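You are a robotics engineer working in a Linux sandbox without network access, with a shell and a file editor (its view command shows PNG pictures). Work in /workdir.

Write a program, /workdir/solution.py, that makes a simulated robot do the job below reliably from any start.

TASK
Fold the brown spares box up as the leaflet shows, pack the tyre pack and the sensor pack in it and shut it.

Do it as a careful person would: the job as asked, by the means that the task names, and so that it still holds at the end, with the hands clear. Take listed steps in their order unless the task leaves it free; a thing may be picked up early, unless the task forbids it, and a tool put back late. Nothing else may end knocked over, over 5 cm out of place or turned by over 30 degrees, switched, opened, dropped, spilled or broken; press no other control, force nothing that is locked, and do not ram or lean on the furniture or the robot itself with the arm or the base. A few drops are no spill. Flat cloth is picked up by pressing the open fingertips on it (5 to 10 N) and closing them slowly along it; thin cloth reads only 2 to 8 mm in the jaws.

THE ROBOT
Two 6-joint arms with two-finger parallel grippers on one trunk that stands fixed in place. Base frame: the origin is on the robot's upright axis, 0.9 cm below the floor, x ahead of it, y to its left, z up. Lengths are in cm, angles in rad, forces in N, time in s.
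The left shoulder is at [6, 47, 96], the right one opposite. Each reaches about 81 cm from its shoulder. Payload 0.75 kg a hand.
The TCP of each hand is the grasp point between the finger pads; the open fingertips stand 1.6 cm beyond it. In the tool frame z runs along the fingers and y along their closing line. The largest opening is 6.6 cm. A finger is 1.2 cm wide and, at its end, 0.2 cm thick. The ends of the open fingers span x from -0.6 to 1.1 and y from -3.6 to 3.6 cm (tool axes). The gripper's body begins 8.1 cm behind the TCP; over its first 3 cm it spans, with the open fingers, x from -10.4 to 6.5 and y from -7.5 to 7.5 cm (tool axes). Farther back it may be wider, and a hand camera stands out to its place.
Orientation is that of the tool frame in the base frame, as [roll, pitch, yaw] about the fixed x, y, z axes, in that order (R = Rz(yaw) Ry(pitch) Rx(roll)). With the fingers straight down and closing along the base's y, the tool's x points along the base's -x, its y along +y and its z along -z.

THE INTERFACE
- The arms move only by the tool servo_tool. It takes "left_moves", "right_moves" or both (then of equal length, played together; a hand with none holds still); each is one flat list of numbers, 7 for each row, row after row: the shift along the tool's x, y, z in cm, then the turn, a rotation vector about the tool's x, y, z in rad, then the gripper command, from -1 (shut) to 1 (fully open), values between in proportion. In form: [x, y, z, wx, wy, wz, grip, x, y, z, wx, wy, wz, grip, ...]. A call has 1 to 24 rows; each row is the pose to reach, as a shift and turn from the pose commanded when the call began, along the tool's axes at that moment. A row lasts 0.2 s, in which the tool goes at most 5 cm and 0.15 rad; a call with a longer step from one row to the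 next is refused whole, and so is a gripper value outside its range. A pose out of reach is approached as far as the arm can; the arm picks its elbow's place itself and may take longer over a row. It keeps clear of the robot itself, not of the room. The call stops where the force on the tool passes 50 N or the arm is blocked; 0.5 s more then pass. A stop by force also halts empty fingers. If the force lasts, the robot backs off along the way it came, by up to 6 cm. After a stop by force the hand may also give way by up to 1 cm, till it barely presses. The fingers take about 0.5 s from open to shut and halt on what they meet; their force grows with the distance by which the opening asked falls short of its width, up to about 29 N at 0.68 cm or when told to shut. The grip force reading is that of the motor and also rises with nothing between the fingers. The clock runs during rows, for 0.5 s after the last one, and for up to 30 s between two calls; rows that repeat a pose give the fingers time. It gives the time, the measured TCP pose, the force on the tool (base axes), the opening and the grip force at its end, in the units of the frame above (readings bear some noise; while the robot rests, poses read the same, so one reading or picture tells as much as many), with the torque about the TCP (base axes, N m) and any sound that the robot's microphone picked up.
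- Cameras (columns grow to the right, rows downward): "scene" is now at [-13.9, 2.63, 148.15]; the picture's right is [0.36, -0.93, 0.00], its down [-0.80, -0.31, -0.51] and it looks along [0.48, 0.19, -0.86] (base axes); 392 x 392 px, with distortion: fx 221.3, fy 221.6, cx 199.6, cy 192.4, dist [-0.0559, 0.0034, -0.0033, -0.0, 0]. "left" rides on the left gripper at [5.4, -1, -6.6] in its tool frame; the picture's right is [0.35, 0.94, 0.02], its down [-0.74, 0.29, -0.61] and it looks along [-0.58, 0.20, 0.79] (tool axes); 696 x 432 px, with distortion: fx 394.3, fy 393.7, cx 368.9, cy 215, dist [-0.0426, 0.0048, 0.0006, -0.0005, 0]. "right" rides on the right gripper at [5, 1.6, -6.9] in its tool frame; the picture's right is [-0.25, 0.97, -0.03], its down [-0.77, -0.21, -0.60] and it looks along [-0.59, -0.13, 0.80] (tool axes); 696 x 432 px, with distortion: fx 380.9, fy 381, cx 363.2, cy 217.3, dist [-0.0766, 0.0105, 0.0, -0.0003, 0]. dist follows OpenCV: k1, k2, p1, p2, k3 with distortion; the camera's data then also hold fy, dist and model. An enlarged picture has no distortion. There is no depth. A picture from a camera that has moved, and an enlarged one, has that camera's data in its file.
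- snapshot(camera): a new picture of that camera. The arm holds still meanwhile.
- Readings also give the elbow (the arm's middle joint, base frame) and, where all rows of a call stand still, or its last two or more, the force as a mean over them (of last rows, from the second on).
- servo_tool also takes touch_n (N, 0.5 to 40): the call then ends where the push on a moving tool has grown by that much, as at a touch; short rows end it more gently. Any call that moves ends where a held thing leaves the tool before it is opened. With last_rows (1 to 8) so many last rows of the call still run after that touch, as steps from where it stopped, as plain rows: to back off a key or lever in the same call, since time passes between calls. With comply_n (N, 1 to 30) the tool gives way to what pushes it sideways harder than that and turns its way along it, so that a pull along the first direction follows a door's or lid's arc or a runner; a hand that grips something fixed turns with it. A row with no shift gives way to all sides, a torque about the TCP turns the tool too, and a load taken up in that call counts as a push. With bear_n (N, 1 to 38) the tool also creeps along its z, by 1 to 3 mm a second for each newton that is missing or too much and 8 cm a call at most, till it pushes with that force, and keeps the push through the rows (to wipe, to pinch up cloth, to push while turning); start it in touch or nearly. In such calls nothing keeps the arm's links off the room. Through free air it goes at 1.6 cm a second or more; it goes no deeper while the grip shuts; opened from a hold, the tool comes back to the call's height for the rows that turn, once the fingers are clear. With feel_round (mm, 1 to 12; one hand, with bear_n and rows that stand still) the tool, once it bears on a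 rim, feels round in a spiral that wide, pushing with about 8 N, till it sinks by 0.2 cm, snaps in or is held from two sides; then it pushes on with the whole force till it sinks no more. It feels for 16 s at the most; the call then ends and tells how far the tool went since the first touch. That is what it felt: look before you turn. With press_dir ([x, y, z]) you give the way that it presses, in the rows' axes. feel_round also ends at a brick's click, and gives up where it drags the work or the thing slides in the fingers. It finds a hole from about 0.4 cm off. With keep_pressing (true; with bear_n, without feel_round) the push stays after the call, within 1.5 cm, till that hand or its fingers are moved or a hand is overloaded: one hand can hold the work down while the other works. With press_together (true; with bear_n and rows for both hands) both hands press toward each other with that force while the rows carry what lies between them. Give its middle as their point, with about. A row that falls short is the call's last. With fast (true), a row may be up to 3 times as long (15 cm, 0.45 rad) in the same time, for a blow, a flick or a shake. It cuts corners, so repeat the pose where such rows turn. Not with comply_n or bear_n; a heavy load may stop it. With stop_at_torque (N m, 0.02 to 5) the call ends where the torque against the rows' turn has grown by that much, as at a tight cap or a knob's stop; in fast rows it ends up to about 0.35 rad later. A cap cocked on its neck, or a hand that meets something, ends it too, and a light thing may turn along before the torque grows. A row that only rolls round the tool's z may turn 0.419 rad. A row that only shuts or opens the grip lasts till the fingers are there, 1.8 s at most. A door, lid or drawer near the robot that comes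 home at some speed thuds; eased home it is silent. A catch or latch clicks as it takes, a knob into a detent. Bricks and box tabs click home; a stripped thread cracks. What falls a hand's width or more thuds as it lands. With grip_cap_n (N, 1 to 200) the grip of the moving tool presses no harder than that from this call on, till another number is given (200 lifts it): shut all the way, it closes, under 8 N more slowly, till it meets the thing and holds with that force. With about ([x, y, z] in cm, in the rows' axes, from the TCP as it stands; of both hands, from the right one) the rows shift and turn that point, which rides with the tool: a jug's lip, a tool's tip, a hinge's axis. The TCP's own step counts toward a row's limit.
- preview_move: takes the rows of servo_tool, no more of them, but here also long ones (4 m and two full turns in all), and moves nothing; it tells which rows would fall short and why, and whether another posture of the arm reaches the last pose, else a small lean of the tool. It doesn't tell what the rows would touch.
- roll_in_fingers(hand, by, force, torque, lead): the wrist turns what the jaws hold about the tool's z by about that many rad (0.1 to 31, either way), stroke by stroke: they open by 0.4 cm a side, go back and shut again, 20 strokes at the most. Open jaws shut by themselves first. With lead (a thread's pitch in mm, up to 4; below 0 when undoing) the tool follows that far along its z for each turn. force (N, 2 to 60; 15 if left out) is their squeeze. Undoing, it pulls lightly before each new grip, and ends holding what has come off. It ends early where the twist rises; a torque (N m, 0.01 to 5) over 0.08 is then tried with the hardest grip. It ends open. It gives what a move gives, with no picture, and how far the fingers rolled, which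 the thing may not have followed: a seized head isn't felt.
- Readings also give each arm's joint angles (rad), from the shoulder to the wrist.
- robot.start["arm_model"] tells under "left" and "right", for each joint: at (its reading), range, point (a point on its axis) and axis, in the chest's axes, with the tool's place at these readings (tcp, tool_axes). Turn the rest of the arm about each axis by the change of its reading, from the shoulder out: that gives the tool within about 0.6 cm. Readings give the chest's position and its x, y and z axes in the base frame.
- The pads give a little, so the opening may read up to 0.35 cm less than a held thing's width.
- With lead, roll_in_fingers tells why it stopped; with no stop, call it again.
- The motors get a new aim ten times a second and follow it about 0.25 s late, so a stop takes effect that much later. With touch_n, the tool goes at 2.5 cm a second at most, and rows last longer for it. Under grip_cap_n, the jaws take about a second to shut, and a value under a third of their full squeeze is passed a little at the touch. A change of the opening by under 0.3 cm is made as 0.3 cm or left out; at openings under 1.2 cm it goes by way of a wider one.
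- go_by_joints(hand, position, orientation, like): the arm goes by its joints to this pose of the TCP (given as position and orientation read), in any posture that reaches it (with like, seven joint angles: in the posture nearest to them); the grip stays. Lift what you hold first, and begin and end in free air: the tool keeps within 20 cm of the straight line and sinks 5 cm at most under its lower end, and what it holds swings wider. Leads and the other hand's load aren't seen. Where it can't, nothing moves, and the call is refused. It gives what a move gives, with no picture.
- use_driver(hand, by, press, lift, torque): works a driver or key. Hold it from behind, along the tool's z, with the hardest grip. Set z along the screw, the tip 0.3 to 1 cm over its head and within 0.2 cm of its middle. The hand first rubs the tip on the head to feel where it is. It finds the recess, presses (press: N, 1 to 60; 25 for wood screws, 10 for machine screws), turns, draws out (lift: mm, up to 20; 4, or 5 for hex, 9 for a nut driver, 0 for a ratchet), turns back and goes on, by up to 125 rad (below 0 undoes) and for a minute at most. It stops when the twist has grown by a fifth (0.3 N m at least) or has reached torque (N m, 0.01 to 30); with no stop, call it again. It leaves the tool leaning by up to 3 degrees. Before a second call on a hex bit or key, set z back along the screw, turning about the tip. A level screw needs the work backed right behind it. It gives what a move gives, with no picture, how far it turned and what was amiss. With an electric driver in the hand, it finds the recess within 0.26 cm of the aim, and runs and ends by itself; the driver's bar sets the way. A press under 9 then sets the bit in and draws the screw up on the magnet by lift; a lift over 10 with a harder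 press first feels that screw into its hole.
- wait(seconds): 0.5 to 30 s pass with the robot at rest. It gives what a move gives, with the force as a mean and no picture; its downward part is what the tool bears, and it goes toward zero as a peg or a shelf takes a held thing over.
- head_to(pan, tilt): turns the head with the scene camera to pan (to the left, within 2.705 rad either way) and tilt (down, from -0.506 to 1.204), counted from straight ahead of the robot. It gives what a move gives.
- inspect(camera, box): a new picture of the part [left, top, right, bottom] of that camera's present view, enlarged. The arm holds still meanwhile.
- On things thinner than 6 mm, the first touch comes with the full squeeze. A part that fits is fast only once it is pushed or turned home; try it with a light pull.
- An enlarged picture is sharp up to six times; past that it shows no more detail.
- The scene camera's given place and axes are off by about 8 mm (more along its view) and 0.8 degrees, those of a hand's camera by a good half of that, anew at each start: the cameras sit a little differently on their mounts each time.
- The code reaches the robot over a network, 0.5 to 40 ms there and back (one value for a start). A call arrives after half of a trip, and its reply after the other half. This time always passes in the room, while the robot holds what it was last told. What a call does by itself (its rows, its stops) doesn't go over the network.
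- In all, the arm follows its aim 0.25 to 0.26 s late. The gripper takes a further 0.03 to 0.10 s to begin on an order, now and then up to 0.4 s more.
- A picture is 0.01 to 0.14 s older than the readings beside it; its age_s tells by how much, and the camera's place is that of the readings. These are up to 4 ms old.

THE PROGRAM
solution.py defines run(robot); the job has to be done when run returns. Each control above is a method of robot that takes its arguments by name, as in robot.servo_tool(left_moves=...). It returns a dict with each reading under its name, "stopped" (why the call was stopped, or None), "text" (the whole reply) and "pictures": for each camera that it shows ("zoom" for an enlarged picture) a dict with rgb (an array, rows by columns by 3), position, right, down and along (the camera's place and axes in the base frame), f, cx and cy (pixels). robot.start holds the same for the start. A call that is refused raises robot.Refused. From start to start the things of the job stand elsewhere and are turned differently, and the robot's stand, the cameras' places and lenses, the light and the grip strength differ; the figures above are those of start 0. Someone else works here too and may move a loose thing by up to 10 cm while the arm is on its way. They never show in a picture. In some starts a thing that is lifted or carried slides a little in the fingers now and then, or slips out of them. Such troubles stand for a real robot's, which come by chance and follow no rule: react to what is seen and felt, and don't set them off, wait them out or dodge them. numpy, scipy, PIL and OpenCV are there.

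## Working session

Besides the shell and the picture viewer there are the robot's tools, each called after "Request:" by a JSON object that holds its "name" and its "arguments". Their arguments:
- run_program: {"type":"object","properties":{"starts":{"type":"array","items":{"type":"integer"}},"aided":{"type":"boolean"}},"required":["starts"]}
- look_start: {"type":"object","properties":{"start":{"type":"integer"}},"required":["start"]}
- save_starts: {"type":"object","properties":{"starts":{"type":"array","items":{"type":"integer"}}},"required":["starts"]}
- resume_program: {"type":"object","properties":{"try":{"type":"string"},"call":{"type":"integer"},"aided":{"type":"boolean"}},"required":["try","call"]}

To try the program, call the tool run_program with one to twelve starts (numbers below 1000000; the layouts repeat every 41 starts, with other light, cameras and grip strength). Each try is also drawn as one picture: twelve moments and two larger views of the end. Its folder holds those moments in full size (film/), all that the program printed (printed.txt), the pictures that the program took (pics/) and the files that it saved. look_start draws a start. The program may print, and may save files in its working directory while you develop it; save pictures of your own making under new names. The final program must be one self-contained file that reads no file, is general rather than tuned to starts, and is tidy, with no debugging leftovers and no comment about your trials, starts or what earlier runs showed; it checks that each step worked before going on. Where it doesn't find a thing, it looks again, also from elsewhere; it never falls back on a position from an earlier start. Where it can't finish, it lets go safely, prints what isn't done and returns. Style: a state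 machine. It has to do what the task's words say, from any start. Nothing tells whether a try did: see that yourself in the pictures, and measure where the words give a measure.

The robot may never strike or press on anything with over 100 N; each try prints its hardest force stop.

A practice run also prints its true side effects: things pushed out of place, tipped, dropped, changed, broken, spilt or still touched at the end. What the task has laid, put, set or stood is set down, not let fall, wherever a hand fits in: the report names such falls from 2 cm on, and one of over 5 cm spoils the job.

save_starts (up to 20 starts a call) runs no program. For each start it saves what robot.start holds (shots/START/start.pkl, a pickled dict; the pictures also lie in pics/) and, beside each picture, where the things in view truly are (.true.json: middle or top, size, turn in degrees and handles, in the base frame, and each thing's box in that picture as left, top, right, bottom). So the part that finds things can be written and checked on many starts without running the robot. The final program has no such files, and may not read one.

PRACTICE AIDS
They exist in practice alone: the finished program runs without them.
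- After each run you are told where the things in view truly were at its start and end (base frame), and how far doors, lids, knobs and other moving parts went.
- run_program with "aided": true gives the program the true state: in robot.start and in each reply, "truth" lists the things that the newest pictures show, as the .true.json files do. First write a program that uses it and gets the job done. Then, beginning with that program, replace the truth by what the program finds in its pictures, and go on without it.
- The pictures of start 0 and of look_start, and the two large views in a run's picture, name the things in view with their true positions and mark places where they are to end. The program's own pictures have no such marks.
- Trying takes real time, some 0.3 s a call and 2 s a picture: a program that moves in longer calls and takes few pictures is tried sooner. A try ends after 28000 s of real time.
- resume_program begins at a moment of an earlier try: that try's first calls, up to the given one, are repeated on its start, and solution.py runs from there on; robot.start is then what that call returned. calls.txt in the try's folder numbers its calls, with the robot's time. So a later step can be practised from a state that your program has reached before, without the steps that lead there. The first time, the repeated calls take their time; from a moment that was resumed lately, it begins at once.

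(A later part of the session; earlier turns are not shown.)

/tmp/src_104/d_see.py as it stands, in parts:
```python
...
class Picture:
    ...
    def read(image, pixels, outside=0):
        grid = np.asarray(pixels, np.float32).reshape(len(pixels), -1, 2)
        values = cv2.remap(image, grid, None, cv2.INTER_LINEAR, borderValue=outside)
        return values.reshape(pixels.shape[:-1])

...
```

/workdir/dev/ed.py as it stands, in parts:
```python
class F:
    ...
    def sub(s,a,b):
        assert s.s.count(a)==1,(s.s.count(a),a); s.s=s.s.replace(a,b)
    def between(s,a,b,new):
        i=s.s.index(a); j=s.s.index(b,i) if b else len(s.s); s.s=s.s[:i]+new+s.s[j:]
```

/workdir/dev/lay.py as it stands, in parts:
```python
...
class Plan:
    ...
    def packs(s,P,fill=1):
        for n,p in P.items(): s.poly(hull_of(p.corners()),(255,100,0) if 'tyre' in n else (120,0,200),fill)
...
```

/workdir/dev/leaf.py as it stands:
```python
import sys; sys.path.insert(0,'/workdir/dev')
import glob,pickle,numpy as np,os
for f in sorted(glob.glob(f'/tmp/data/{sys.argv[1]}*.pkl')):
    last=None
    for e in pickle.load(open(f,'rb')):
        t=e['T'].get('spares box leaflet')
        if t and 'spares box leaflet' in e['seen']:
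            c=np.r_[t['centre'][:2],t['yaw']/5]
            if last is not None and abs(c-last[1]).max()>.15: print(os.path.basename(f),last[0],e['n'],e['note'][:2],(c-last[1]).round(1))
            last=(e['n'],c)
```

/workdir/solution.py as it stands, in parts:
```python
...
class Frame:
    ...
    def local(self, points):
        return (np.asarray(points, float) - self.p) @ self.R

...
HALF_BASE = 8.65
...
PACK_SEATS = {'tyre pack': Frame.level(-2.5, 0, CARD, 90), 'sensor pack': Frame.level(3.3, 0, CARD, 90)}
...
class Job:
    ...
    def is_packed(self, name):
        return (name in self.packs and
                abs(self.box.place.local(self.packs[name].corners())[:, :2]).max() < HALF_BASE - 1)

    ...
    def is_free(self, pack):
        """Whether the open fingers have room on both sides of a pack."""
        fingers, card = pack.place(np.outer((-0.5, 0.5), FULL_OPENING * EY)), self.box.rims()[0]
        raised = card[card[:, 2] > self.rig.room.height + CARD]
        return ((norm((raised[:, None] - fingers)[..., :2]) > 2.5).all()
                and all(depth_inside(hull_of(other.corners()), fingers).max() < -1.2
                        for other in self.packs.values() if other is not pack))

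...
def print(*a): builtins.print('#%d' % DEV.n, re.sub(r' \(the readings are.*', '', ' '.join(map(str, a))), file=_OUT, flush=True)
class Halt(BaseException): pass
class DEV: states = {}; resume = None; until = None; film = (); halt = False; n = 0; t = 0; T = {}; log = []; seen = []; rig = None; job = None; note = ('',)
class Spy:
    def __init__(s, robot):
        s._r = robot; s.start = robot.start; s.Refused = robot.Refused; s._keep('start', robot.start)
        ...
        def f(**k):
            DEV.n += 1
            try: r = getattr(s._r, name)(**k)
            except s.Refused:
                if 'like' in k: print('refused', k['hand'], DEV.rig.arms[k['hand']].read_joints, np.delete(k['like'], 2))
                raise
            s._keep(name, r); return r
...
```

```bash
cd /workdir && dev/o 1 60; python3 dev/leaf.py 110; dev/f 110 6 280 :18
```

```text
== 110_start10
#586 nS=72 fS=77(89) nB=84(87) fB=90 nF=89(99) fF=81(98) FW=91(37) WT=80(65) IW=98(-1) nW=-7(1) fW=6 LID=27 at 38.5 -11.4 12 > shift 38 -14 0
#590 shift: the front wall is not in the fingers
#595 fS=77 fF=99 FW=31 WT=44(67) IW=30(-1) nW=-7(12) fW=6(12) > roll
#613 fold: stopped in row 5 (right hand): the force on the tool passed its limit at 50 N
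#622 nS=86 fS=87 fF=105 FW=54(47) WT=58(81) IW=30(10) > roll
#641 fold: stopped in row 3 (right hand): the force on the tool passed its limit at 50 N
#648 nF=91 fF=105(88) WT=70(81) IW=30(21) at 38.6 -10.8 13 > roll
#687 fS=91 FW=90 WT=64(92) IW=92(70) > lock
#705 WT=75 IW=93 at 38.5 -11.0 14 > lock
#711   MSG ['heard: click, click']
#716 fB=89 WT=85(80) IW=93(99) > shift 38 -14 0
#728 at 37.5 -13.8 0 > near back ear
#746 nB=93 > near wing lift
#754     nS=89 fS=89 nB=94 fB=86 fF=90 IW=97 nW=12 fW=12 l d[ 0.1 -0.  -0. ] F[-4  5  5]
#756     nW=0 LID=36 l d[ 0.  -0.2  0.2] F[-2  0 -1]
#758     nW=31 l d[-1.   0.5 -0.7] F[  0   1 -10]
#760     nW=63 l d[-0.1 -0.1 -0. ] F[-4  1 -4]
#763     nW=34 LID=31 moved[ 0.   0.1 -0.3] l d[-0.  -6.  -4.5] F[ 5 -5 -7]
#765     l d[-0.1  0.  -0. ] F[ 7 -5 -6]
#771 nW=29(34) LID=30 > shift 46 -16 24
#783 WT=83 IW=93 at 46.3 -15.9 24 > far wing lift
#791     nS=89 fS=89 nB=94 fF=90 WT=85 IW=96 nW=34 fW=12 l d[0.  0.1 0. ] F[-4  8  5]
#793     fW=0 LID=36 l d[ 0.   0.  -0.1] F[-1  3  0]
#795     fW=31 FL=-11 moved[0.  0.3 0.2] l d[ 1.1  0.6 -0.8] F[-1  0 -6]
#797     fW=63 FL=0 moved[ 0.   0.3 -0.1] l d[ 0.1  0.1 -0.2] F[ 4 -8 -6]
#800     fW=34 LID=31 moved[-0.1  0.4  0.6] l d[-0.  -6.1 -4.5] F[ 5 -9 -7]
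#802     moved[-0.1  0.4  0.3] l d[ 0.1 -0.1  0.1] F[ 6 -7 -5]
#809 fW=27(34) > clear t[ 62. -32.]
#824 > clear s[ 63. -22.]
#837 > shift 35 -14 -6
#849 at 35.1 -14.2 -6 > far back ear
#867 fB=93 > near wing
#883 nW=98 LID=10 at 35.4 -14.3 -5 > shift 39 -10 12
#895 fW=32 at 38.8 -10.0 12 > far wing
#911 fW=93 LID=4 at 39.3 -9.4 15 > lid
#931 LID=32 > back wall lift
#949 BW=26 LID=29 > flap
#970 WT=86 IW=92 FL=60 BW=17 at 39.2 -9.1 15 > back wall
#988 BW=44 > pack t[ 29. -39.]
#1001 > pack s[ 65. -20.]
#1014 > shut
#1036 The box is folded, packed and shut.
#1036 FL=87 BW=88 LID=92 > None False
#1036 sim 1775 real 794 cpu 73
12
```

```bash
cd /workdir && sed -n '/^def on_front(/,/^def astride_front/p' src/h_scripts.py; sed -n '/^class Arm/,$p' src/b_arm.py; awk '$1>=555 && $1<=595' runs/106_start10/calls.txt | awk '{printf "%s %s %s; ",$1,$2,substr($4,1,5)}'
```

```text
def on_front(wall, top_crease, inner_crease, reach, gap=0.0):
    """A point on the inner wall, `gap` off its outer face, for these angles of the front's creases."""
    inner = wall + top_crease + inner_crease
    return (vec(0, -HALF_BASE, CARD / 2) + WALL_HEIGHT * frontward(wall)
            + WALL_TOP * frontward(wall + top_crease) + reach * frontward(inner)
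            + gap * frontward(inner - 90))


def on_front_wall(wall, reach, gap=0.0):
    return vec(0, -HALF_BASE, CARD / 2) + reach * frontward(wall) + gap * frontward(wall - 90)


def front_finger(point, push=(0, 0, 0), lean=8, opening=FULL_OPENING):
    """Jaws that close along v, with the finger nearer the front at this point."""
    return finger(point, attitude(0, 0, lean), opening, -EY, push)


def spanning(front, back, push=(0, 0, 0)):
    """Jaws that close along v, with a fingertip at each of two points."""
    span = vec(*back) - front
    return front_finger(front, push, bearing(span[1:]), norm(span))


def front_scripts(angles, wall_top=66, top=118):
    """Clamps the inner wall and the wall top in the jaws, and breaks the two creases below them."""
    def on_top(wall, fold):
        return on_front_wall(wall, WALL_HEIGHT) + 0.2 * frontward(wall + fold), wall + fold

    def clamping(wall, fold, opening=0.0, back=0.0):
        return jaws_on('right', *on_top(wall, fold), opening, back)

    fold = angles['wall top'] + angles['inner wall']
    stations = [*np.linspace((42, fold), (wall_top, 40), 6), *np.linspace((wall_top, 40), (10, top), 8)]
    for tilt in (25, 35):
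        hold = hold_key('left', 0, 11.5, tilt, 18, 90, 5)
        yield [*come_down('left', hold), UNMOVED,
               *go_round('right', *on_top(angles['front wall'], fold), INNER_WALL + 1),
               move('right', *(clamping(42, fold, opening) for opening in (3, 1.3, 0)), still_rows=3),
               move('right', *(clamping(*station) for station in stations), dwell=4),
               move('right', clamping(20, 90), clamping(32, 62), *[clamping(32, 62, 3)] * 3,
                    clamping(32, 62, 3, 9)),
               *go_up('left', hold)]


def roll_scripts(angles):
    """Stands the front wall up with one finger and rolls the inner wall over with the other."""
    def wedge(point, lean, push=(0, 0, 0)):
        return front_finger(point, push, lean, 0)

    def raising(angle, lean, opening, reach):
        return front_finger(on_front_wall(angle, reach, 0.25), 4 * frontward(angle + 90), lean, opening)

    def rolling(angle, along, push, reach=2.8):
        top_crease = min(0.9 * angle, 88)
        return spanning((0, along, 2.7), on_front(87, top_crease, angle - top_crease, reach, 0.2),
                        (0, *push))

    pinch = wedge((0, -8.3, 1.2), -3)
    keys = [rolling(75, -9.1, (3, -0.5)), rolling(103, -9.1, (2, -2)), rolling(50, -9.05, (4, 0)),
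            rolling(75, -9.1, (3, -0.5)), rolling(90, -9.1, (3, -1.5)),
            rolling(105, -9.1, (2, -2), 3), rolling(120, -9.2, (1.5, -2.5), 3.2),
            spanning((0, -9.2, 2.5), (0, -5.2, 2.7), (0, 1, -3)),
            spanning((0, -9.3, 1.6), (0, -5.9, 1.3), (0, 1, -4)),
            spanning((0, -9.2, 1.4), (0, -6.8, 1.2), (0, 0, -2)),
            spanning((0, -9.1, 1.3), (0, -7.6, 1.2)), pinch]
    moves = [
        Fly('right', wedge((0, -20, HOVER), 42)), UNMOVED,
        move('right', wedge((0, -19, 8), 42), wedge((0, -17, 2), 42)),
        move('right', wedge((0, -16, 0.9), 42), wedge((0, -13.8, 0.8), 42, (0, 1, 1))),
        move('right', *(wedge(on_front_wall(angle, 5.05 - 0.03 * angle), 39.5 + 0.22 * angle,
                              3 * frontward(angle + 90)) for angle in range(16, 67, 10))),
        move('right', *(raising(66, 54, opening, 3) for opening in range(1, 6))),
        move('right', raising(76, 54, 5, 2.8), raising(85, 52, 5, 2.6)),
        *(move('right', key) for key in keys),
        *locking()]
    for tilt in (40, 44):
        hold = hold_key('left', 0, 2.3, tilt, 22)
        yield [*come_down('left', hold), *moves, *go_up('left', hold)]


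def astride_front(height, opening, tilt=0):
class Arm:
    """One arm's calibration, and the commands that bring its true fingertips to a key pose."""

    def __init__(self, hand):
        self.hand = hand
        self.zero_errors = np.zeros(6)
        self.camera_error = np.zeros(6)
        self.read_joints = self.aimed_joints = self.commanded = self.key = None
        self.friction_side = np.zeros(6)
        self.flipped = False

    def tool(self):
        return links(self.hand, self.read_joints + self.zero_errors)[0]

    def choose_wrist(self, keys):
        plain, flipped = posture_margins(self.hand, *stacked(keys))
        self.flipped = plain < min(flipped, 2.5)

    def joints_for(self, key):
        joints, spare = solve_arm(self.hand, key.p, key.R)
        joints = (with_wrist_flipped(joints) if self.flipped else joints) - self.zero_errors
        if spare <= 0 or (joints < JOINT_LOW).any() or (joints > JOINT_HIGH).any():
            raise Trouble(f'the {self.hand} hand cannot reach {key.p.round(1)}')
        return joints

    def command_for(self, key, push_change=np.zeros(3)):
        """The tool pose to ask for, so that weight, friction and push leave the tips at `key`."""
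        joints = self.joints_for(key)
        tool, points, axes = links(self.hand, joints)
        levers = np.cross(axes, tool(FINGERTIP) - points) / 100
        drive = ((joints - self.aimed_joints) / np.radians(0.08)
                 + levers @ push_change / JOINT_REVERSAL_TORQUE)
        self.friction_side = np.clip(self.friction_side + drive, -1, 1)
        self.aimed_joints = joints
        return links(self.hand, joints - JOINT_SAG * weight_torques(tool, points, axes)
                     + JOINT_LAG * self.friction_side + JOINT_GIVE * (levers @ key.push))[0]


555 905.7 servo; 556 907.4 servo; 557 909.6 servo; 558 912.9 servo; 559 916.3 servo; 560 918.2 go_by; 561 919.9 go_by; 562 919.9 inspe; 563 922.1 inspe; 564 922.2 inspe; 565 924.0 go_by; 566 924.0 inspe; 567 926.8 servo; 568 928.5 servo; 569 930.3 servo; 570 933.2 servo; 571 934.7 servo; 572 936.4 servo; 573 939.1 servo; 574 940.7 servo; 575 942.4 servo; 576 944.9 servo; 577 946.4 go_by; 578 946.4 inspe; 579 948.3 inspe; 580 948.4 inspe; 581 950.3 go_by; 582 950.3 inspe; 583 952.9 servo; 584 954.4 servo; 585 958.4 servo; 586 961.1 servo; 587 962.9 go_by; 588 962.9 inspe; 589 962.9 snaps; 590 963.8 inspe; 591 964.9 inspe; 592 965.0 inspe; 593 967.1 go_by; 594 967.1 inspe; 595 970.5 servo; 
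```

```bash
cd /workdir && cat > /tmp/e.py <<'E'
import sys; sys.path.insert(0,'/workdir/dev')
from ed import F
with F('j') as f:
    f.between("    def is_packed(","    def packs_outside",'''    def is_packed(self, name):
        """Whether a pack lies in the tray, clear of the walls and, if it can be helped, of the other's seat."""
        if name not in self.packs:
            return False
        corners = self.box.place.local(self.packs[name].corners())[:, :2]
        in_own_half = (corners[:, 0] * np.sign(PACK_SEATS[name].p[0])).min() > -1
        return abs(corners).max() < HALF_BASE - 1 and (in_own_half or not self.is_free(self.packs[name]))

''')
    f.sub("(2, 5), (-1, 1.5))","(2, 5, 8, 10), (-1, 1.5, 3, 30))")
    f.sub("            except Trouble as trouble:\n","            except (Trouble, *FAILED_FITS) as trouble:\n")
    f.sub("RAISED_LID = 14\n","FAILED_FITS = (ValueError, IndexError, cv2.error)\nRAISED_LID = 14\n")
    f.sub("'clear': 12","'clear': 14")
E
python3 /tmp/e.py; dev/mk; cat > dev/lint.py <<'E'
import ast,re,collections
s=open('/workdir/solution.py').read(); t=ast.parse(s)
w=collections.Counter(re.findall(r'\w+',s))
for n in ast.walk(t):
    if isinstance(n,(ast.FunctionDef,ast.ClassDef)) and w[n.name]<2 and not n.name.startswith('__'): print('unused def',n.name)
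    if isinstance(n,ast.alias) and w[n.asname or n.name]<2: print('unused import',n.name)
    if isinstance(n,ast.FunctionDef):
        loads={x.id for x in ast.walk(n) if isinstance(x,ast.Name) and isinstance(x.ctx,ast.Load)}
        for x in ast.walk(n):
            if isinstance(x,ast.Name) and isinstance(x.ctx,ast.Store) and x.id not in loads and x.id!='_': print('unused local',n.name,x.id)
        for a in n.args.args:
            if a.arg not in loads and a.arg!='self': print('unused arg',n.name,a.arg)
    if isinstance(n,ast.Attribute) and isinstance(n.ctx,ast.Store) and w[n.attr]<2: print('unused attr',n.attr)
for n in t.body:
    if isinstance(n,ast.Assign):
        for x in ast.walk(n):
            if isinstance(x,ast.Name) and isinstance(x.ctx,ast.Store) and w[x.id]<2: print('unused global',x.id)
L=s.split('\n'); print(len(L),'lines; >110:',[i+1 for i,l in enumerate(L) if len(l)>110],max(map(len,L)))
print([l.strip() for l in L if re.match(r'\s*#',l) and '----' not in l])
E
python3 dev/lint.py; sed -n '76,260p' src/d_see.py; cat src/g_calib.py
```

```text
unused arg roll_scripts angles
unused arg lock_scripts angles
unused arg back_wall_scripts angles
unused arg shut_scripts angles
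unused local place_for turns
unused global FLAP_HINGE
2371 lines; >110: [1512, 1638, 1643, 1707, 1809, 1984, 1985, 2102, 2192, 2334] 117
['# How far each soft joint gives: per N m of weight, per N m of push, and to its own friction.', "# Outer corners of the gripper's body and the wrist, in tool axes from the fingertips.", '# Glare bleaches the card, so what is very bright counts as warm, too.', "# Summed over an area, this gives the drop in warmth across the area's outline.", '# -- what is known', '# -- states', '# -- parts of the states', '# -- checks within scripts']


def search_place(picture, image, outline_at, place, reach, swing, cell=0.4):
    """The place, within a reach and a swing, where the image drops most across an outline."""
    x, y, z = place.p
    eye, radius = picture.camera.p, 46
    span = reach + radius
    grid = level_grid((x - span, x + span), (y - span, y + span), z, cell)
    seen = cv2.erode(picture.shows(grid).astype(np.uint8), disc(3))
    plan = cv2.GaussianBlur(picture.read(image, picture.project(grid)), (0, 0), 1.2)
    slope = np.stack(np.gradient(plan), -1) * seen[..., None]
    slope = cv2.GaussianBlur(slope / (norm(slope)[..., None] + 0.03), (0, 0), 1).astype(np.float32)
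    size, matches = int(2 * radius / cell), []
    for yaw in place.yaw + np.arange(-swing, swing + 1, 2):
        points, out = outline_at(Frame.level(x, y, z, yaw))
        rays = np.stack([points, points + 0.2 * out]) - eye
        on, off = (eye + rays * (z - eye[2]) / rays[..., 2:])[..., :2]
        cells = np.clip(np.round((on - (x, y) + radius) / cell).astype(int), 0, size - 1)
        stencil = np.zeros((size, size, 2), np.float32)
        np.add.at(stencil, tuple(cells.T), (on - off) / norm(on - off)[:, None] / len(on))
        _, score, _, (j, i) = cv2.minMaxLoc(cv2.matchTemplate(slope, stencil, cv2.TM_CCORR))
        matches.append((score, x + i * cell - reach, y + j * cell - reach, z, yaw))
    return Frame.level(*max(matches)[1:])


def search_box(picture, box, reach, swing, names=PANELS):
    return box.at(search_place(picture, picture.warmth,
                               lambda place: box.at(place).silhouette(picture.camera.p, names),
                               box.place, reach, swing))


class Edges:
    """Where a picture shows the card to end, within some pixels of where its edges should be.

    A step in warmth marks an edge, as does a big step in `image` close by. `image` tells its exact place.
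    """

    def __init__(self, picture, image, points, out, within):
        seen = picture.shows(points)
        points, out = points[seen], out[seen]
        if len(points) < 30:
            raise Trouble('too little of the box is in view')
        pixels, along, normals = picture.edge_axes(points, out)
        steps = np.arange(-within - 2, within + 2.1, 0.5)
        lines = pixels[:, None] + normals[:, None] * steps[:, None]

        def drop_in(values, span):
            return np.mean([picture.read(values, lines + (aside * along - span * normals)[:, None])
                            - picture.read(values, lines + (aside * along + span * normals)[:, None])
                            for aside in (-1.5, 0, 1.5)], 0)

        drop, rows = drop_in(image, 1.25), np.arange(len(points))
        marked = np.maximum(drop_in(picture.warmth, 2.5), drop_in(picture.warmth, 6)) > 0.07
        marked |= (drop > 0.15) & (within <= 10)
        peak = 1 + (drop * marked * (1 - 0.4 * abs(steps) / within))[:, 1:-1].argmax(1)
        before, top, after = (drop[rows, peak + k] for k in (-1, 0, 1))
        offsets = steps[peak] + np.clip((before - after) / (before - 2 * top + after - 1e-9), -1, 1) / 4
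        found = marked[rows, peak] & (top > 0.05)
        self.picture, self.expected = picture, len(points)
        self.points, self.normals = points[found], normals[found]
        self.pixels = (pixels + normals * offsets[:, None])[found]

    def misses(self, camera):
        return ((self.picture.project(self.points, camera) - self.pixels) * self.normals).sum(1)

    def agreement(self, camera):
        """The share of the expected edges that were found where they belong."""
        return (abs(self.misses(camera)) < 1.5).sum() / self.expected


def fit_box(picture, box, names=PANELS):
    """The box placed exactly on its outline in the picture, and how well they agree."""
    for within in (8, 4, 3):
        edges = Edges(picture, picture.warmth, *box.silhouette(picture.camera.p, names), within)
        place = box.place

        def moved(change):
            return place.nudged(vec(change[0], change[1], 0, 0, 0, change[2]))

        def camera(change):
            return place @ moved(change).inverse() @ picture.camera

        fit = least_squares(lambda change: np.r_[edges.misses(camera(change)), change],
                            np.zeros(3), loss='cauchy', f_scale=within / 4)
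        box = box.at(moved(fit.x))
    return box, edges.agreement(camera(fit.x))


def fit_camera(picture, place, ranges):
    """Moves the picture's camera to where a flat blank at this place looks as it does.

    Gives the edges' agreement and the information that they hold on the camera's pose.
    """
    given, points = picture.camera, place(TOP_EDGES[0])
    out = np.cross(TOP_EDGES[1] @ place.R.T, given.p - points)
    out, red = out / norm(out)[:, None], picture.rgb[..., 0] / 255
    for within in ranges:
        edges, camera = Edges(picture, red, points, out, within), picture.camera

        def misses(change):
            moved = camera.nudged(change)
            return np.r_[edges.misses(moved), 0.1 * within * given.change_to(moved) / CAMERA_DOUBT]

        fit = least_squares(misses, np.zeros(6), loss='cauchy', f_scale=within / 5)
        picture.camera = camera.nudged(fit.x)
    return edges.agreement(picture.camera), fit.jac.T @ fit.jac


def locate_camera(picture, blank):
    """Finds the true pose of a picture's camera from the flat blank, and gives the information on it."""
    given, fits = picture.camera, []
    for lift, reach in ((0, 8), (0, 0), (-2.5, 6), (2.5, 6)):
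        picture.camera = replace(given, p=given.p + lift * EZ)
        if reach:
            apparent = search_box(picture, blank, reach, swing=8)
            picture.camera = blank.place @ apparent.place.inverse() @ picture.camera
        with suppress(Trouble):
            fit_camera(picture, blank.place, (28, 18, 10))
            fits.append((*fit_camera(picture, blank.place, (6, 3, 2)), picture.camera))
            if fits[-1][0] > 0.9:
                break
    agreement, information, picture.camera = max(fits, key=lambda fit: fit[0], default=(0, None, given))
    if agreement < 0.75:
        raise Trouble('the blank is not clear in the picture')
    return information


# ---------------------------------------------------------------- measuring the creases

IN_LINE = {'back wall': 'lid', 'lid': 'flap', 'front wall': 'wall top'}
FINER_STEPS = {'back wall': 0.4, 'lid': 0.5, 'front wall': 0.7}
SMALL_SHIFTS = np.diag((0.08, 0.08, 0, 0, 0, 0.3))[[0, 1, 5]]


class Likeness:
    """Rates a box by how well its area and its visible edges and creases match a picture."""

    def __init__(self, picture, card, in_view, blur):
        def slope(image):
            return np.stack(np.gradient(image), -1)

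        def blurred(image, width):
            return cv2.GaussianBlur(image.astype(np.float32), (0, 0), width)

        warmth = blurred(picture.warmth, 0.8)
        table, rise = np.percentile(warmth[in_view], 30), slope(warmth)
        like_card = np.clip(4 * (warmth - table) / (card[0] - 0.35 * card[1] - table) - 2, -1, 1)
        inward = rise / (norm(rise)[..., None] + 0.02)
        # Summed over an area, this gives the drop in warmth across the area's outline.
        enclosed = -np.gradient(inward[..., 0], axis=0) - np.gradient(inward[..., 1], axis=1)
        edge = blurred(norm(slope(picture.light)) + norm(rise), 1)
        edge = np.maximum(edge - np.median(edge), 0)
        self.picture = picture
        self.worth = np.concatenate([blurred(in_view * image, blur).ravel() for image in (
            enclosed + 0.03 * like_card, 0.1 * (edge / (edge + 0.03) - 0.3))])

    def __call__(self, box):
        def drawn(points):
            return np.round(16 * self.picture.project(points)).astype(np.int32)

        origins, turns = stacked(box.frames.values())
        turns = np.swapaxes(turns, 1, 2)
        area, lines = drawing = np.zeros((2, *self.picture.light.shape), np.uint8)
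        for corners in drawn(origins[:, None] + CORNERS @ turns):
            cv2.fillConvexPoly(area, cv2.convexHull(corners), 1, shift=4)
        strokes = origins[STROKE_PANELS, None] + STROKES @ turns[STROKE_PANELS]
        strokes = strokes[~STROKE_ON_CREASE | (abs(vec(*box.angles.values())) > 25)[STROKE_PANELS]]
        strokes = strokes[box.depth(self.picture.camera.p, strokes.mean(1), [CARD / 2]) > 0.996]
        cv2.polylines(lines, drawn(strokes), False, 1, 3, shift=4)
        return self.worth @ drawing.ravel()


def ways_to_vary(names):
    """Functions that change a box by some steps: in its place, in one crease, or in two in a line."""
    def shifted(way, box, steps):
        return box.at(box.place.nudged(steps * way))

    def bent(rates, box, steps):
        return box.folded({name: np.clip(box.angles[name] + steps * rate, -40, 150)
                           for name, rate in rates.items()})

    bends = [{name: FINER_STEPS.get(name, 1)} for name in names]
    bends += [{name: 1, IN_LINE[name]: -1.15} for name in names if IN_LINE.get(name) in names]
    return [partial(bent, rates) for rates in bends] + [partial(shifted, way) for way in SMALL_SHIFTS]

# ---------------------------------------------------------------- calibration on the flat blank

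VIEWS_PER_HAND = 10
ERROR_SPREAD = vec(1.5, 1.5, 1.5, 3, 3, 3, 0.4, 0.4, 0.6, 0.5, 0.5, 0.5)
POSE_SCATTER = vec(0.04, 0.04, 0.04, 0.1, 0.1, 0.1)


@dataclass
class Sighting:
    """A hand's camera as the blank shows it to stand, in the box frame, at the read joints."""
    hand: str
    joints: np.ndarray
    mount: Frame
    camera: Frame
    weight: np.ndarray


def viewpoints(hand, mount, place, room):
    """Safe poses that show the blank and tell the most about the arm's errors, as a short tour."""
    options = []
    for along, aside, tilt, roll, distance in itertools.product(
            (-14, -7, 0, 10, 22), (-35, -15, 0, 35), (5, 28, 50, 65), range(-150, 151, 50), (21, 28)):
        target = place(vec(0, along, 0))
        R = attitude(bearing(target - shoulder(hand)) + aside, tilt) @ turn(EZ, roll)
        gaze = R @ mount.R[:, 2]
        eye = target - distance * gaze
        key = Key(eye + R @ (FINGERTIP - mount.p), R)
        hull = np.r_[key.p + HAND_HULL @ R.T, [key.p]]
        if (gaze[2] < -0.62 and hull[:, 2].min() > room.height + 8 and key.p[0] > 24
                and room.off_leaflet(hull).min() > 6 and room.hand_margin(hand, *stacked([key])) > 2
                and posture_margins(hand, *stacked([key]))[0] > 2.5):
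            joints = solve_arm(hand, key.p, R)[0]
            _, points, axes = links(hand, joints)
            by_joint = np.r_[np.radians(np.cross(axes, eye - points)).T, axes.T]
            effect = np.c_[by_joint, np.kron(np.eye(2), R @ mount.R), np.eye(6)[:, [0, 1, 2, 5]]]
            options.append((key, joints, effect / POSE_SCATTER[:, None]))
    if len(options) < VIEWS_PER_HAND:
        raise Trouble(f'the {hand} hand cannot look at the blank')
    known, chosen = np.diag(np.r_[ERROR_SPREAD, 3, 3, 3, 3] ** -2.0), []
    for _ in range(VIEWS_PER_HAND):
        gains = np.linalg.slogdet([known + effect.T @ effect for *_, effect in options])[1]
        chosen.append(options.pop(gains.argmax()))
        known = known + chosen[-1][2].T @ chosen[-1][2]
    return [key for key, joints, _ in sorted(chosen, key=lambda option: option[1][5])]


def sight_blank(rig, hand, box):
    picture, mount = rig.look_from(hand)
    information = locate_camera(picture, box)
    rig.card_colours[hand] = card_colour(picture, box)
    spread = 4 * np.linalg.inv(information) + np.diag(POSE_SCATTER ** 2)
    return Sighting(hand, rig.arms[hand].read_joints, mount, box.place.inverse() @ picture.camera,
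                    np.linalg.cholesky(np.linalg.inv(spread)).T)


def adjust(sightings, place):
    """The arms' errors and the blank's place that explain the sightings, and each one's misfit."""
    def unpack(values):
        return (dict(zip(SIDE, values[4:].reshape(2, 12))),
                place.nudged(vec(*values[:3], 0, 0, values[3])))

    def misses(values):
        errors, blank = unpack(values)
        return np.array([s.weight @ (blank @ s.camera).change_to(
            (links(s.hand, s.joints + np.radians(errors[s.hand][:6]))[0] @ s.mount)
            .nudged(errors[s.hand][6:])) for s in sightings])

    spread = np.r_[5, 5, 5, 5, ERROR_SPREAD, ERROR_SPREAD]
    fit = least_squares(lambda values: np.r_[misses(values).ravel(), values / spread], np.zeros(28))
    return *unpack(fit.x), np.sqrt((misses(fit.x) ** 2).mean(1))


def calibrate_arms(rig, box):
    """Finds the errors of the arms' joints and cameras, and gives the blank's true place."""
    sightings = []
    for hand in SIDE:
        rig.play([Fly(hand, parked(hand)), move(hand, parked(hand).opened(FULL_OPENING))])
        for key in viewpoints(hand, rig.look_from(hand)[1], box.place, rig.room):
            try:
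                rig.fly(hand, key)
                rig.call('wait', seconds=0.5)
                sightings.append(sight_blank(rig, hand, box))
            except Trouble as trouble:
                print(f'one view is left out: {trouble}')
        rig.park()
    while min(sum(s.hand == hand for s in sightings) for hand in SIDE) >= 6:
        errors, place, misfits = adjust(sightings, box.place)
        if misfits.max() < 2.5:
            for hand, arm in rig.arms.items():
                arm.zero_errors, arm.camera_error = np.radians(errors[hand][:6]), errors[hand][6:]
            return box.at(place)
        del sightings[misfits.argmax()]
    raise Trouble('the views of the blank disagree')
```

```bash
cd /workdir && awk 'length>110' solution.py; sed -n 22,118p src/a_head.py; sed -n 1,61p src/b_arm.py
```

```text
               *led_by_flap(angles, [(top, 22, angles['flap'])], dwell, [(sprung_back(top), 26, angles['flap'])]),
    """Pinches the rolled wall together and lets go while pushing down, which seats the tabs in their slots."""
        steps += [step(pinch, still_rows=5), step(*[pressed] * 4, replace(pressed, opening=1.3), still_rows=3),
            (50, 25, 4.5, 76), (70, 35, 4, 74), (90, 48, 4, 68), (90, 56, 4, 64), (90, 62, 6, 62))), stride=1),
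    """A stage of the folding: its scripts, the angles that it leaves, and a point that the card swings out to."""
        cost = self.way_costs(spots)[0] + self.hindrance(spots) + 0.3 * short_of(reach, 48) + 2 * short_of(reach, 63)
        return [Frame.level(*spot, bearing(spot - shoulder('right'))) for spot in spots[np.argsort(cost)[:15:3]]]
        """Whether a pack lies in the tray, clear of the walls and, if it can be helped, of the other's seat."""
            self.play_best(*(lid_slide_scripts(box, goal) for goal in goals if box.angles['lid'] >= RAISED_LID),
            return pack if centred or norm(pack.place.p - spot) < 4 else self.pack_near(name, pack.place.p, True)
    """A step did not go as planned; the job looks again and goes on from what it sees."""


class GiveUp(Exception):
    """The job cannot be finished."""


# ---------------------------------------------------------------- geometry

EX, EY, EZ = np.eye(3)


def vec(*values):
    return np.array(values, float)


def sind(angle):
    return np.sin(np.radians(angle))


def cosd(angle):
    return np.cos(np.radians(angle))


def norm(vectors):
    return np.linalg.norm(vectors, axis=-1)


def bearing(vector):
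    return np.degrees(np.arctan2(vector[1], vector[0]))


def rotation(rotvec):
    return Rotation.from_rotvec(rotvec).as_matrix()


def rotvec(matrix):
    return Rotation.from_matrix(matrix).as_rotvec()


def about(axis, radians):
    """Rotation matrices about one unit axis, for an angle or an array of angles."""
    skew = np.cross(np.eye(3), axis)
    radians = np.asarray(radians, float)[..., None, None]
    return np.eye(3) + np.sin(radians) * skew + (1 - np.cos(radians)) * (skew @ skew)


def turn(axis, degrees):
    return about(axis, np.radians(degrees))


@dataclass(frozen=True)
class Frame:
    """A rigid placement. Calling it takes points from the frame to the frame's parent."""
    p: np.ndarray
    R: np.ndarray

    @staticmethod
    def level(x, y, z, yaw):
        return Frame(vec(x, y, z), turn(EZ, yaw))

    @staticmethod
    def hinged(pivot, axis, angle):
        R = turn(axis, angle)
        return Frame(pivot - R @ pivot, R)

    @property
    def yaw(self):
        return bearing(self.R[:, 0])

    def __call__(self, points):
        return np.asarray(points, float) @ self.R.T + self.p

    def __matmul__(self, other):
        return Frame(self(other.p), self.R @ other.R)

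    def local(self, points):
        return (np.asarray(points, float) - self.p) @ self.R

    def inverse(self):
        return Frame(-self.p @ self.R, self.R.T)

    def nudged(self, change):
        """Shifted by change[:3] and turned by change[3:], both in its own axes."""
        return self @ Frame(change[:3], rotation(np.radians(change[3:])))

    def change_to(self, other):
        return np.r_[self.local(other.p), np.degrees(rotvec(self.R.T @ other.R))]

    def distance(self, other, lever=20):
        """How far a point at `lever` from the origin lies apart in the two frames, at most."""
        change = self.change_to(other)
        return norm(change[:3]) + lever * np.radians(norm(change[3:]))


BASE = Frame(np.zeros(3), np.eye(3))

# ---------------------------------------------------------------- the arms

SIDE = {'left': 1, 'right': -1}
OTHER = {'left': 'right', 'right': 'left'}
JOINT_LOW = vec(-3.054, -1.815, 0.035, -3.054, -1.832, -3.054)
JOINT_HIGH = vec(3.054, 1.221, 3.106, 3.054, 2.199, 3.054)
UPPER_ARM, FOREARM, HAND = vec(6, 0, 30), 30.0, 20.0
FINGERTIP = vec(0.15, 0, 1.6)

# How far each soft joint gives: per N m of weight, per N m of push, and to its own friction.
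JOINT_SAG = np.radians([0, 0.172, 0.11, 1.5, 0.85, 0])
JOINT_GIVE = np.radians([0.85, 0.25, 0.27, 1.5, 0.85, 2.5])
JOINT_LAG = np.radians([0.29, 0.62, 0.45, 0.1, 0.1, 0.33])
JOINT_REVERSAL_TORQUE = vec(0.15, 0.5, 0.35, 0.05, 0.05, 0.05)

# Outer corners of the gripper's body and the wrist, in tool axes from the fingertips.
HAND_HULL = np.array([[6.5, 0, -8.3], [-10.4, 2.2, -9.7], [-10.4, -2.2, -9.7], [-11, 0, -14],
                      *itertools.product((-2, 2), (-7.5, 7.5), (-9.7,)),
                      *itertools.product((-3, 3), (-3.5, 3.5), (-21.6,))])


def shoulder(hand):
    return vec(6, 47 * SIDE[hand], 96)


def links(hand, joints):
    """The tool's frame, and a point on and the direction of each joint's axis."""
    roll = -SIDE[hand] * EZ
    spans = (0 * EZ, UPPER_ARM, FOREARM * EZ, 0 * EZ, 0 * EZ, HAND * EZ)
    p, R, points, axes = shoulder(hand), np.eye(3), [], []
    for axis, angle, span in zip((roll, EY, EY, roll, EY, roll), joints, spans):
        points.append(p)
        axes.append(R @ axis)
        R = R @ about(axis, angle)
        p = p + R @ span
    return Frame(p, R), np.array(points), np.array(axes)


def solve_arm(hand, tips, R):
    """Joint angles for fingertip poses (arrays of them too), and the reach left to spare."""
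    roll = -SIDE[hand]
    wrist = tips - R @ (FINGERTIP + HAND * EZ) - shoulder(hand)
    upper, crank = norm(UPPER_ARM), np.arctan2(UPPER_ARM[0], UPPER_ARM[2])
    bend = np.arccos(np.clip(
        (norm(wrist) ** 2 - upper ** 2 - FOREARM ** 2) / (2 * upper * FOREARM), -1, 1))
    swing = np.arctan2(wrist[..., 1], wrist[..., 0])
    lift = (np.arctan2(norm(wrist[..., :2]), wrist[..., 2]) - crank
            - np.arctan2(FOREARM * np.sin(bend), upper + FOREARM * np.cos(bend)))
    rest = about(EY, -(lift + bend + crank)) @ about(EZ, -swing) @ R
    joints = np.stack([roll * swing, lift, bend + crank,
                       roll * np.arctan2(rest[..., 1, 2], rest[..., 0, 2]),
                       np.arccos(np.clip(rest[..., 2, 2], -1, 1)),
                       roll * np.arctan2(rest[..., 2, 1], -rest[..., 2, 0])], -1)
    return joints, upper + FOREARM - norm(wrist)


def with_wrist_flipped(joints):
    """The other posture for the same pose: the wrist bent the other way."""
    return (joints * (1, 1, 1, 1, -1, 1) + np.pi * vec(1, 1, 1, 2, 1, 2)) % (2 * np.pi) - np.pi
```

```bash
cd /workdir && awk 'length>110 {print FILENAME": "FNR": "$0}' src/* ; grep -n "FLAP_HINGE" src/*; grep -n "turns" src/i_plan*; grep -n "calibrate" src/j_job*; ls src dev
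```

```text
src/h_scripts.py: 251:                *led_by_flap(angles, [(top, 22, angles['flap'])], dwell, [(sprung_back(top), 26, angles['flap'])]),
src/h_scripts.py: 377:     """Pinches the rolled wall together and lets go while pushing down, which seats the tabs in their slots."""
src/h_scripts.py: 382:         steps += [step(pinch, still_rows=5), step(*[pressed] * 4, replace(pressed, opening=1.3), still_rows=3),
src/h_scripts.py: 446:             (50, 25, 4.5, 76), (70, 35, 4, 74), (90, 48, 4, 68), (90, 56, 4, 64), (90, 62, 6, 62))), stride=1),
src/i_plan.py: 13:     """A stage of the folding: its scripts, the angles that it leaves, and a point that the card swings out to."""
src/i_plan.py: 188:         cost = self.way_costs(spots)[0] + self.hindrance(spots) + 0.3 * short_of(reach, 48) + 2 * short_of(reach, 63)
src/i_plan.py: 189:         return [Frame.level(*spot, bearing(spot - shoulder('right'))) for spot in spots[np.argsort(cost)[:15:3]]]
src/j_job.py: 100:         """Whether a pack lies in the tray, clear of the walls and, if it can be helped, of the other's seat."""
src/j_job.py: 190:             self.play_best(*(lid_slide_scripts(box, goal) for goal in goals if box.angles['lid'] >= RAISED_LID),
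src/j_job.py: 332:             return pack if centred or norm(pack.place.p - spot) < 4 else self.pack_near(name, pack.place.p, True)
src/c_box.py:14:FLAP_HINGE = LID_HINGE + LID_LENGTH
50:    origins, turns = stacked(places)
58:                hand, origins[:, None] + tips @ np.swapaxes(turns, 1, 2), turns[:, None] @ R))
114:        origins, turns = stacked(places)
117:            return origins[:, None] + points @ np.swapaxes(turns, 1, 2)
128:        origins, turns = stacked(self.places + [box.place])
21:MOST_TRIES = {'survey': 3, 'calibrate': 6, 'look': 90, 'decide': 120, 'clear': 14, 'shift': 14, 'pack': 8,
35:        self.pan = self.box = self.planner = self.calibrated_at = None
129:        return self.calibrate
131:    def calibrate(self):
133:        blank = calibrate_arms(self.rig, self.box)
136:        self.planner, self.calibrated_at = Planner(self.rig.room), blank.place
168:        if self.box.is_flat() and self.box.place.distance(self.calibrated_at) > CALIBRATED_RANGE:
169:            return self.calibrate
dev:
L.py
a0.py
a1.py
a2.py
a3.py
a4.py
a5.py
c1.py
ca.py
cv.py
e1.py
e2.py
e3.py
ed.py
f
fit0.py
lay.py
leaf.py
lib0.py
lib1.py
lib2.py
lint.py
mk
o
o2
p1.py
p2.py
pk.py
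plat.pkl
r.py
r_full.py
rooms.pkl
rs
s1.py
s2.py
s3.py
s4.py
s5.py
s6.py
sim.py
t1.py
t2.py
t3.py
t4.py
t5.py
u.py
v.py
x1.py
x2.py
x3.py
x4.py
x5.py
x6.py
x7.py
z_dev.py

src:
a_head.py
b_arm.py
c_box.py
d_see.py
e_room.py
f_rig.py
g_calib.py
h_scripts.py
i_plan.py
j_job.py
```

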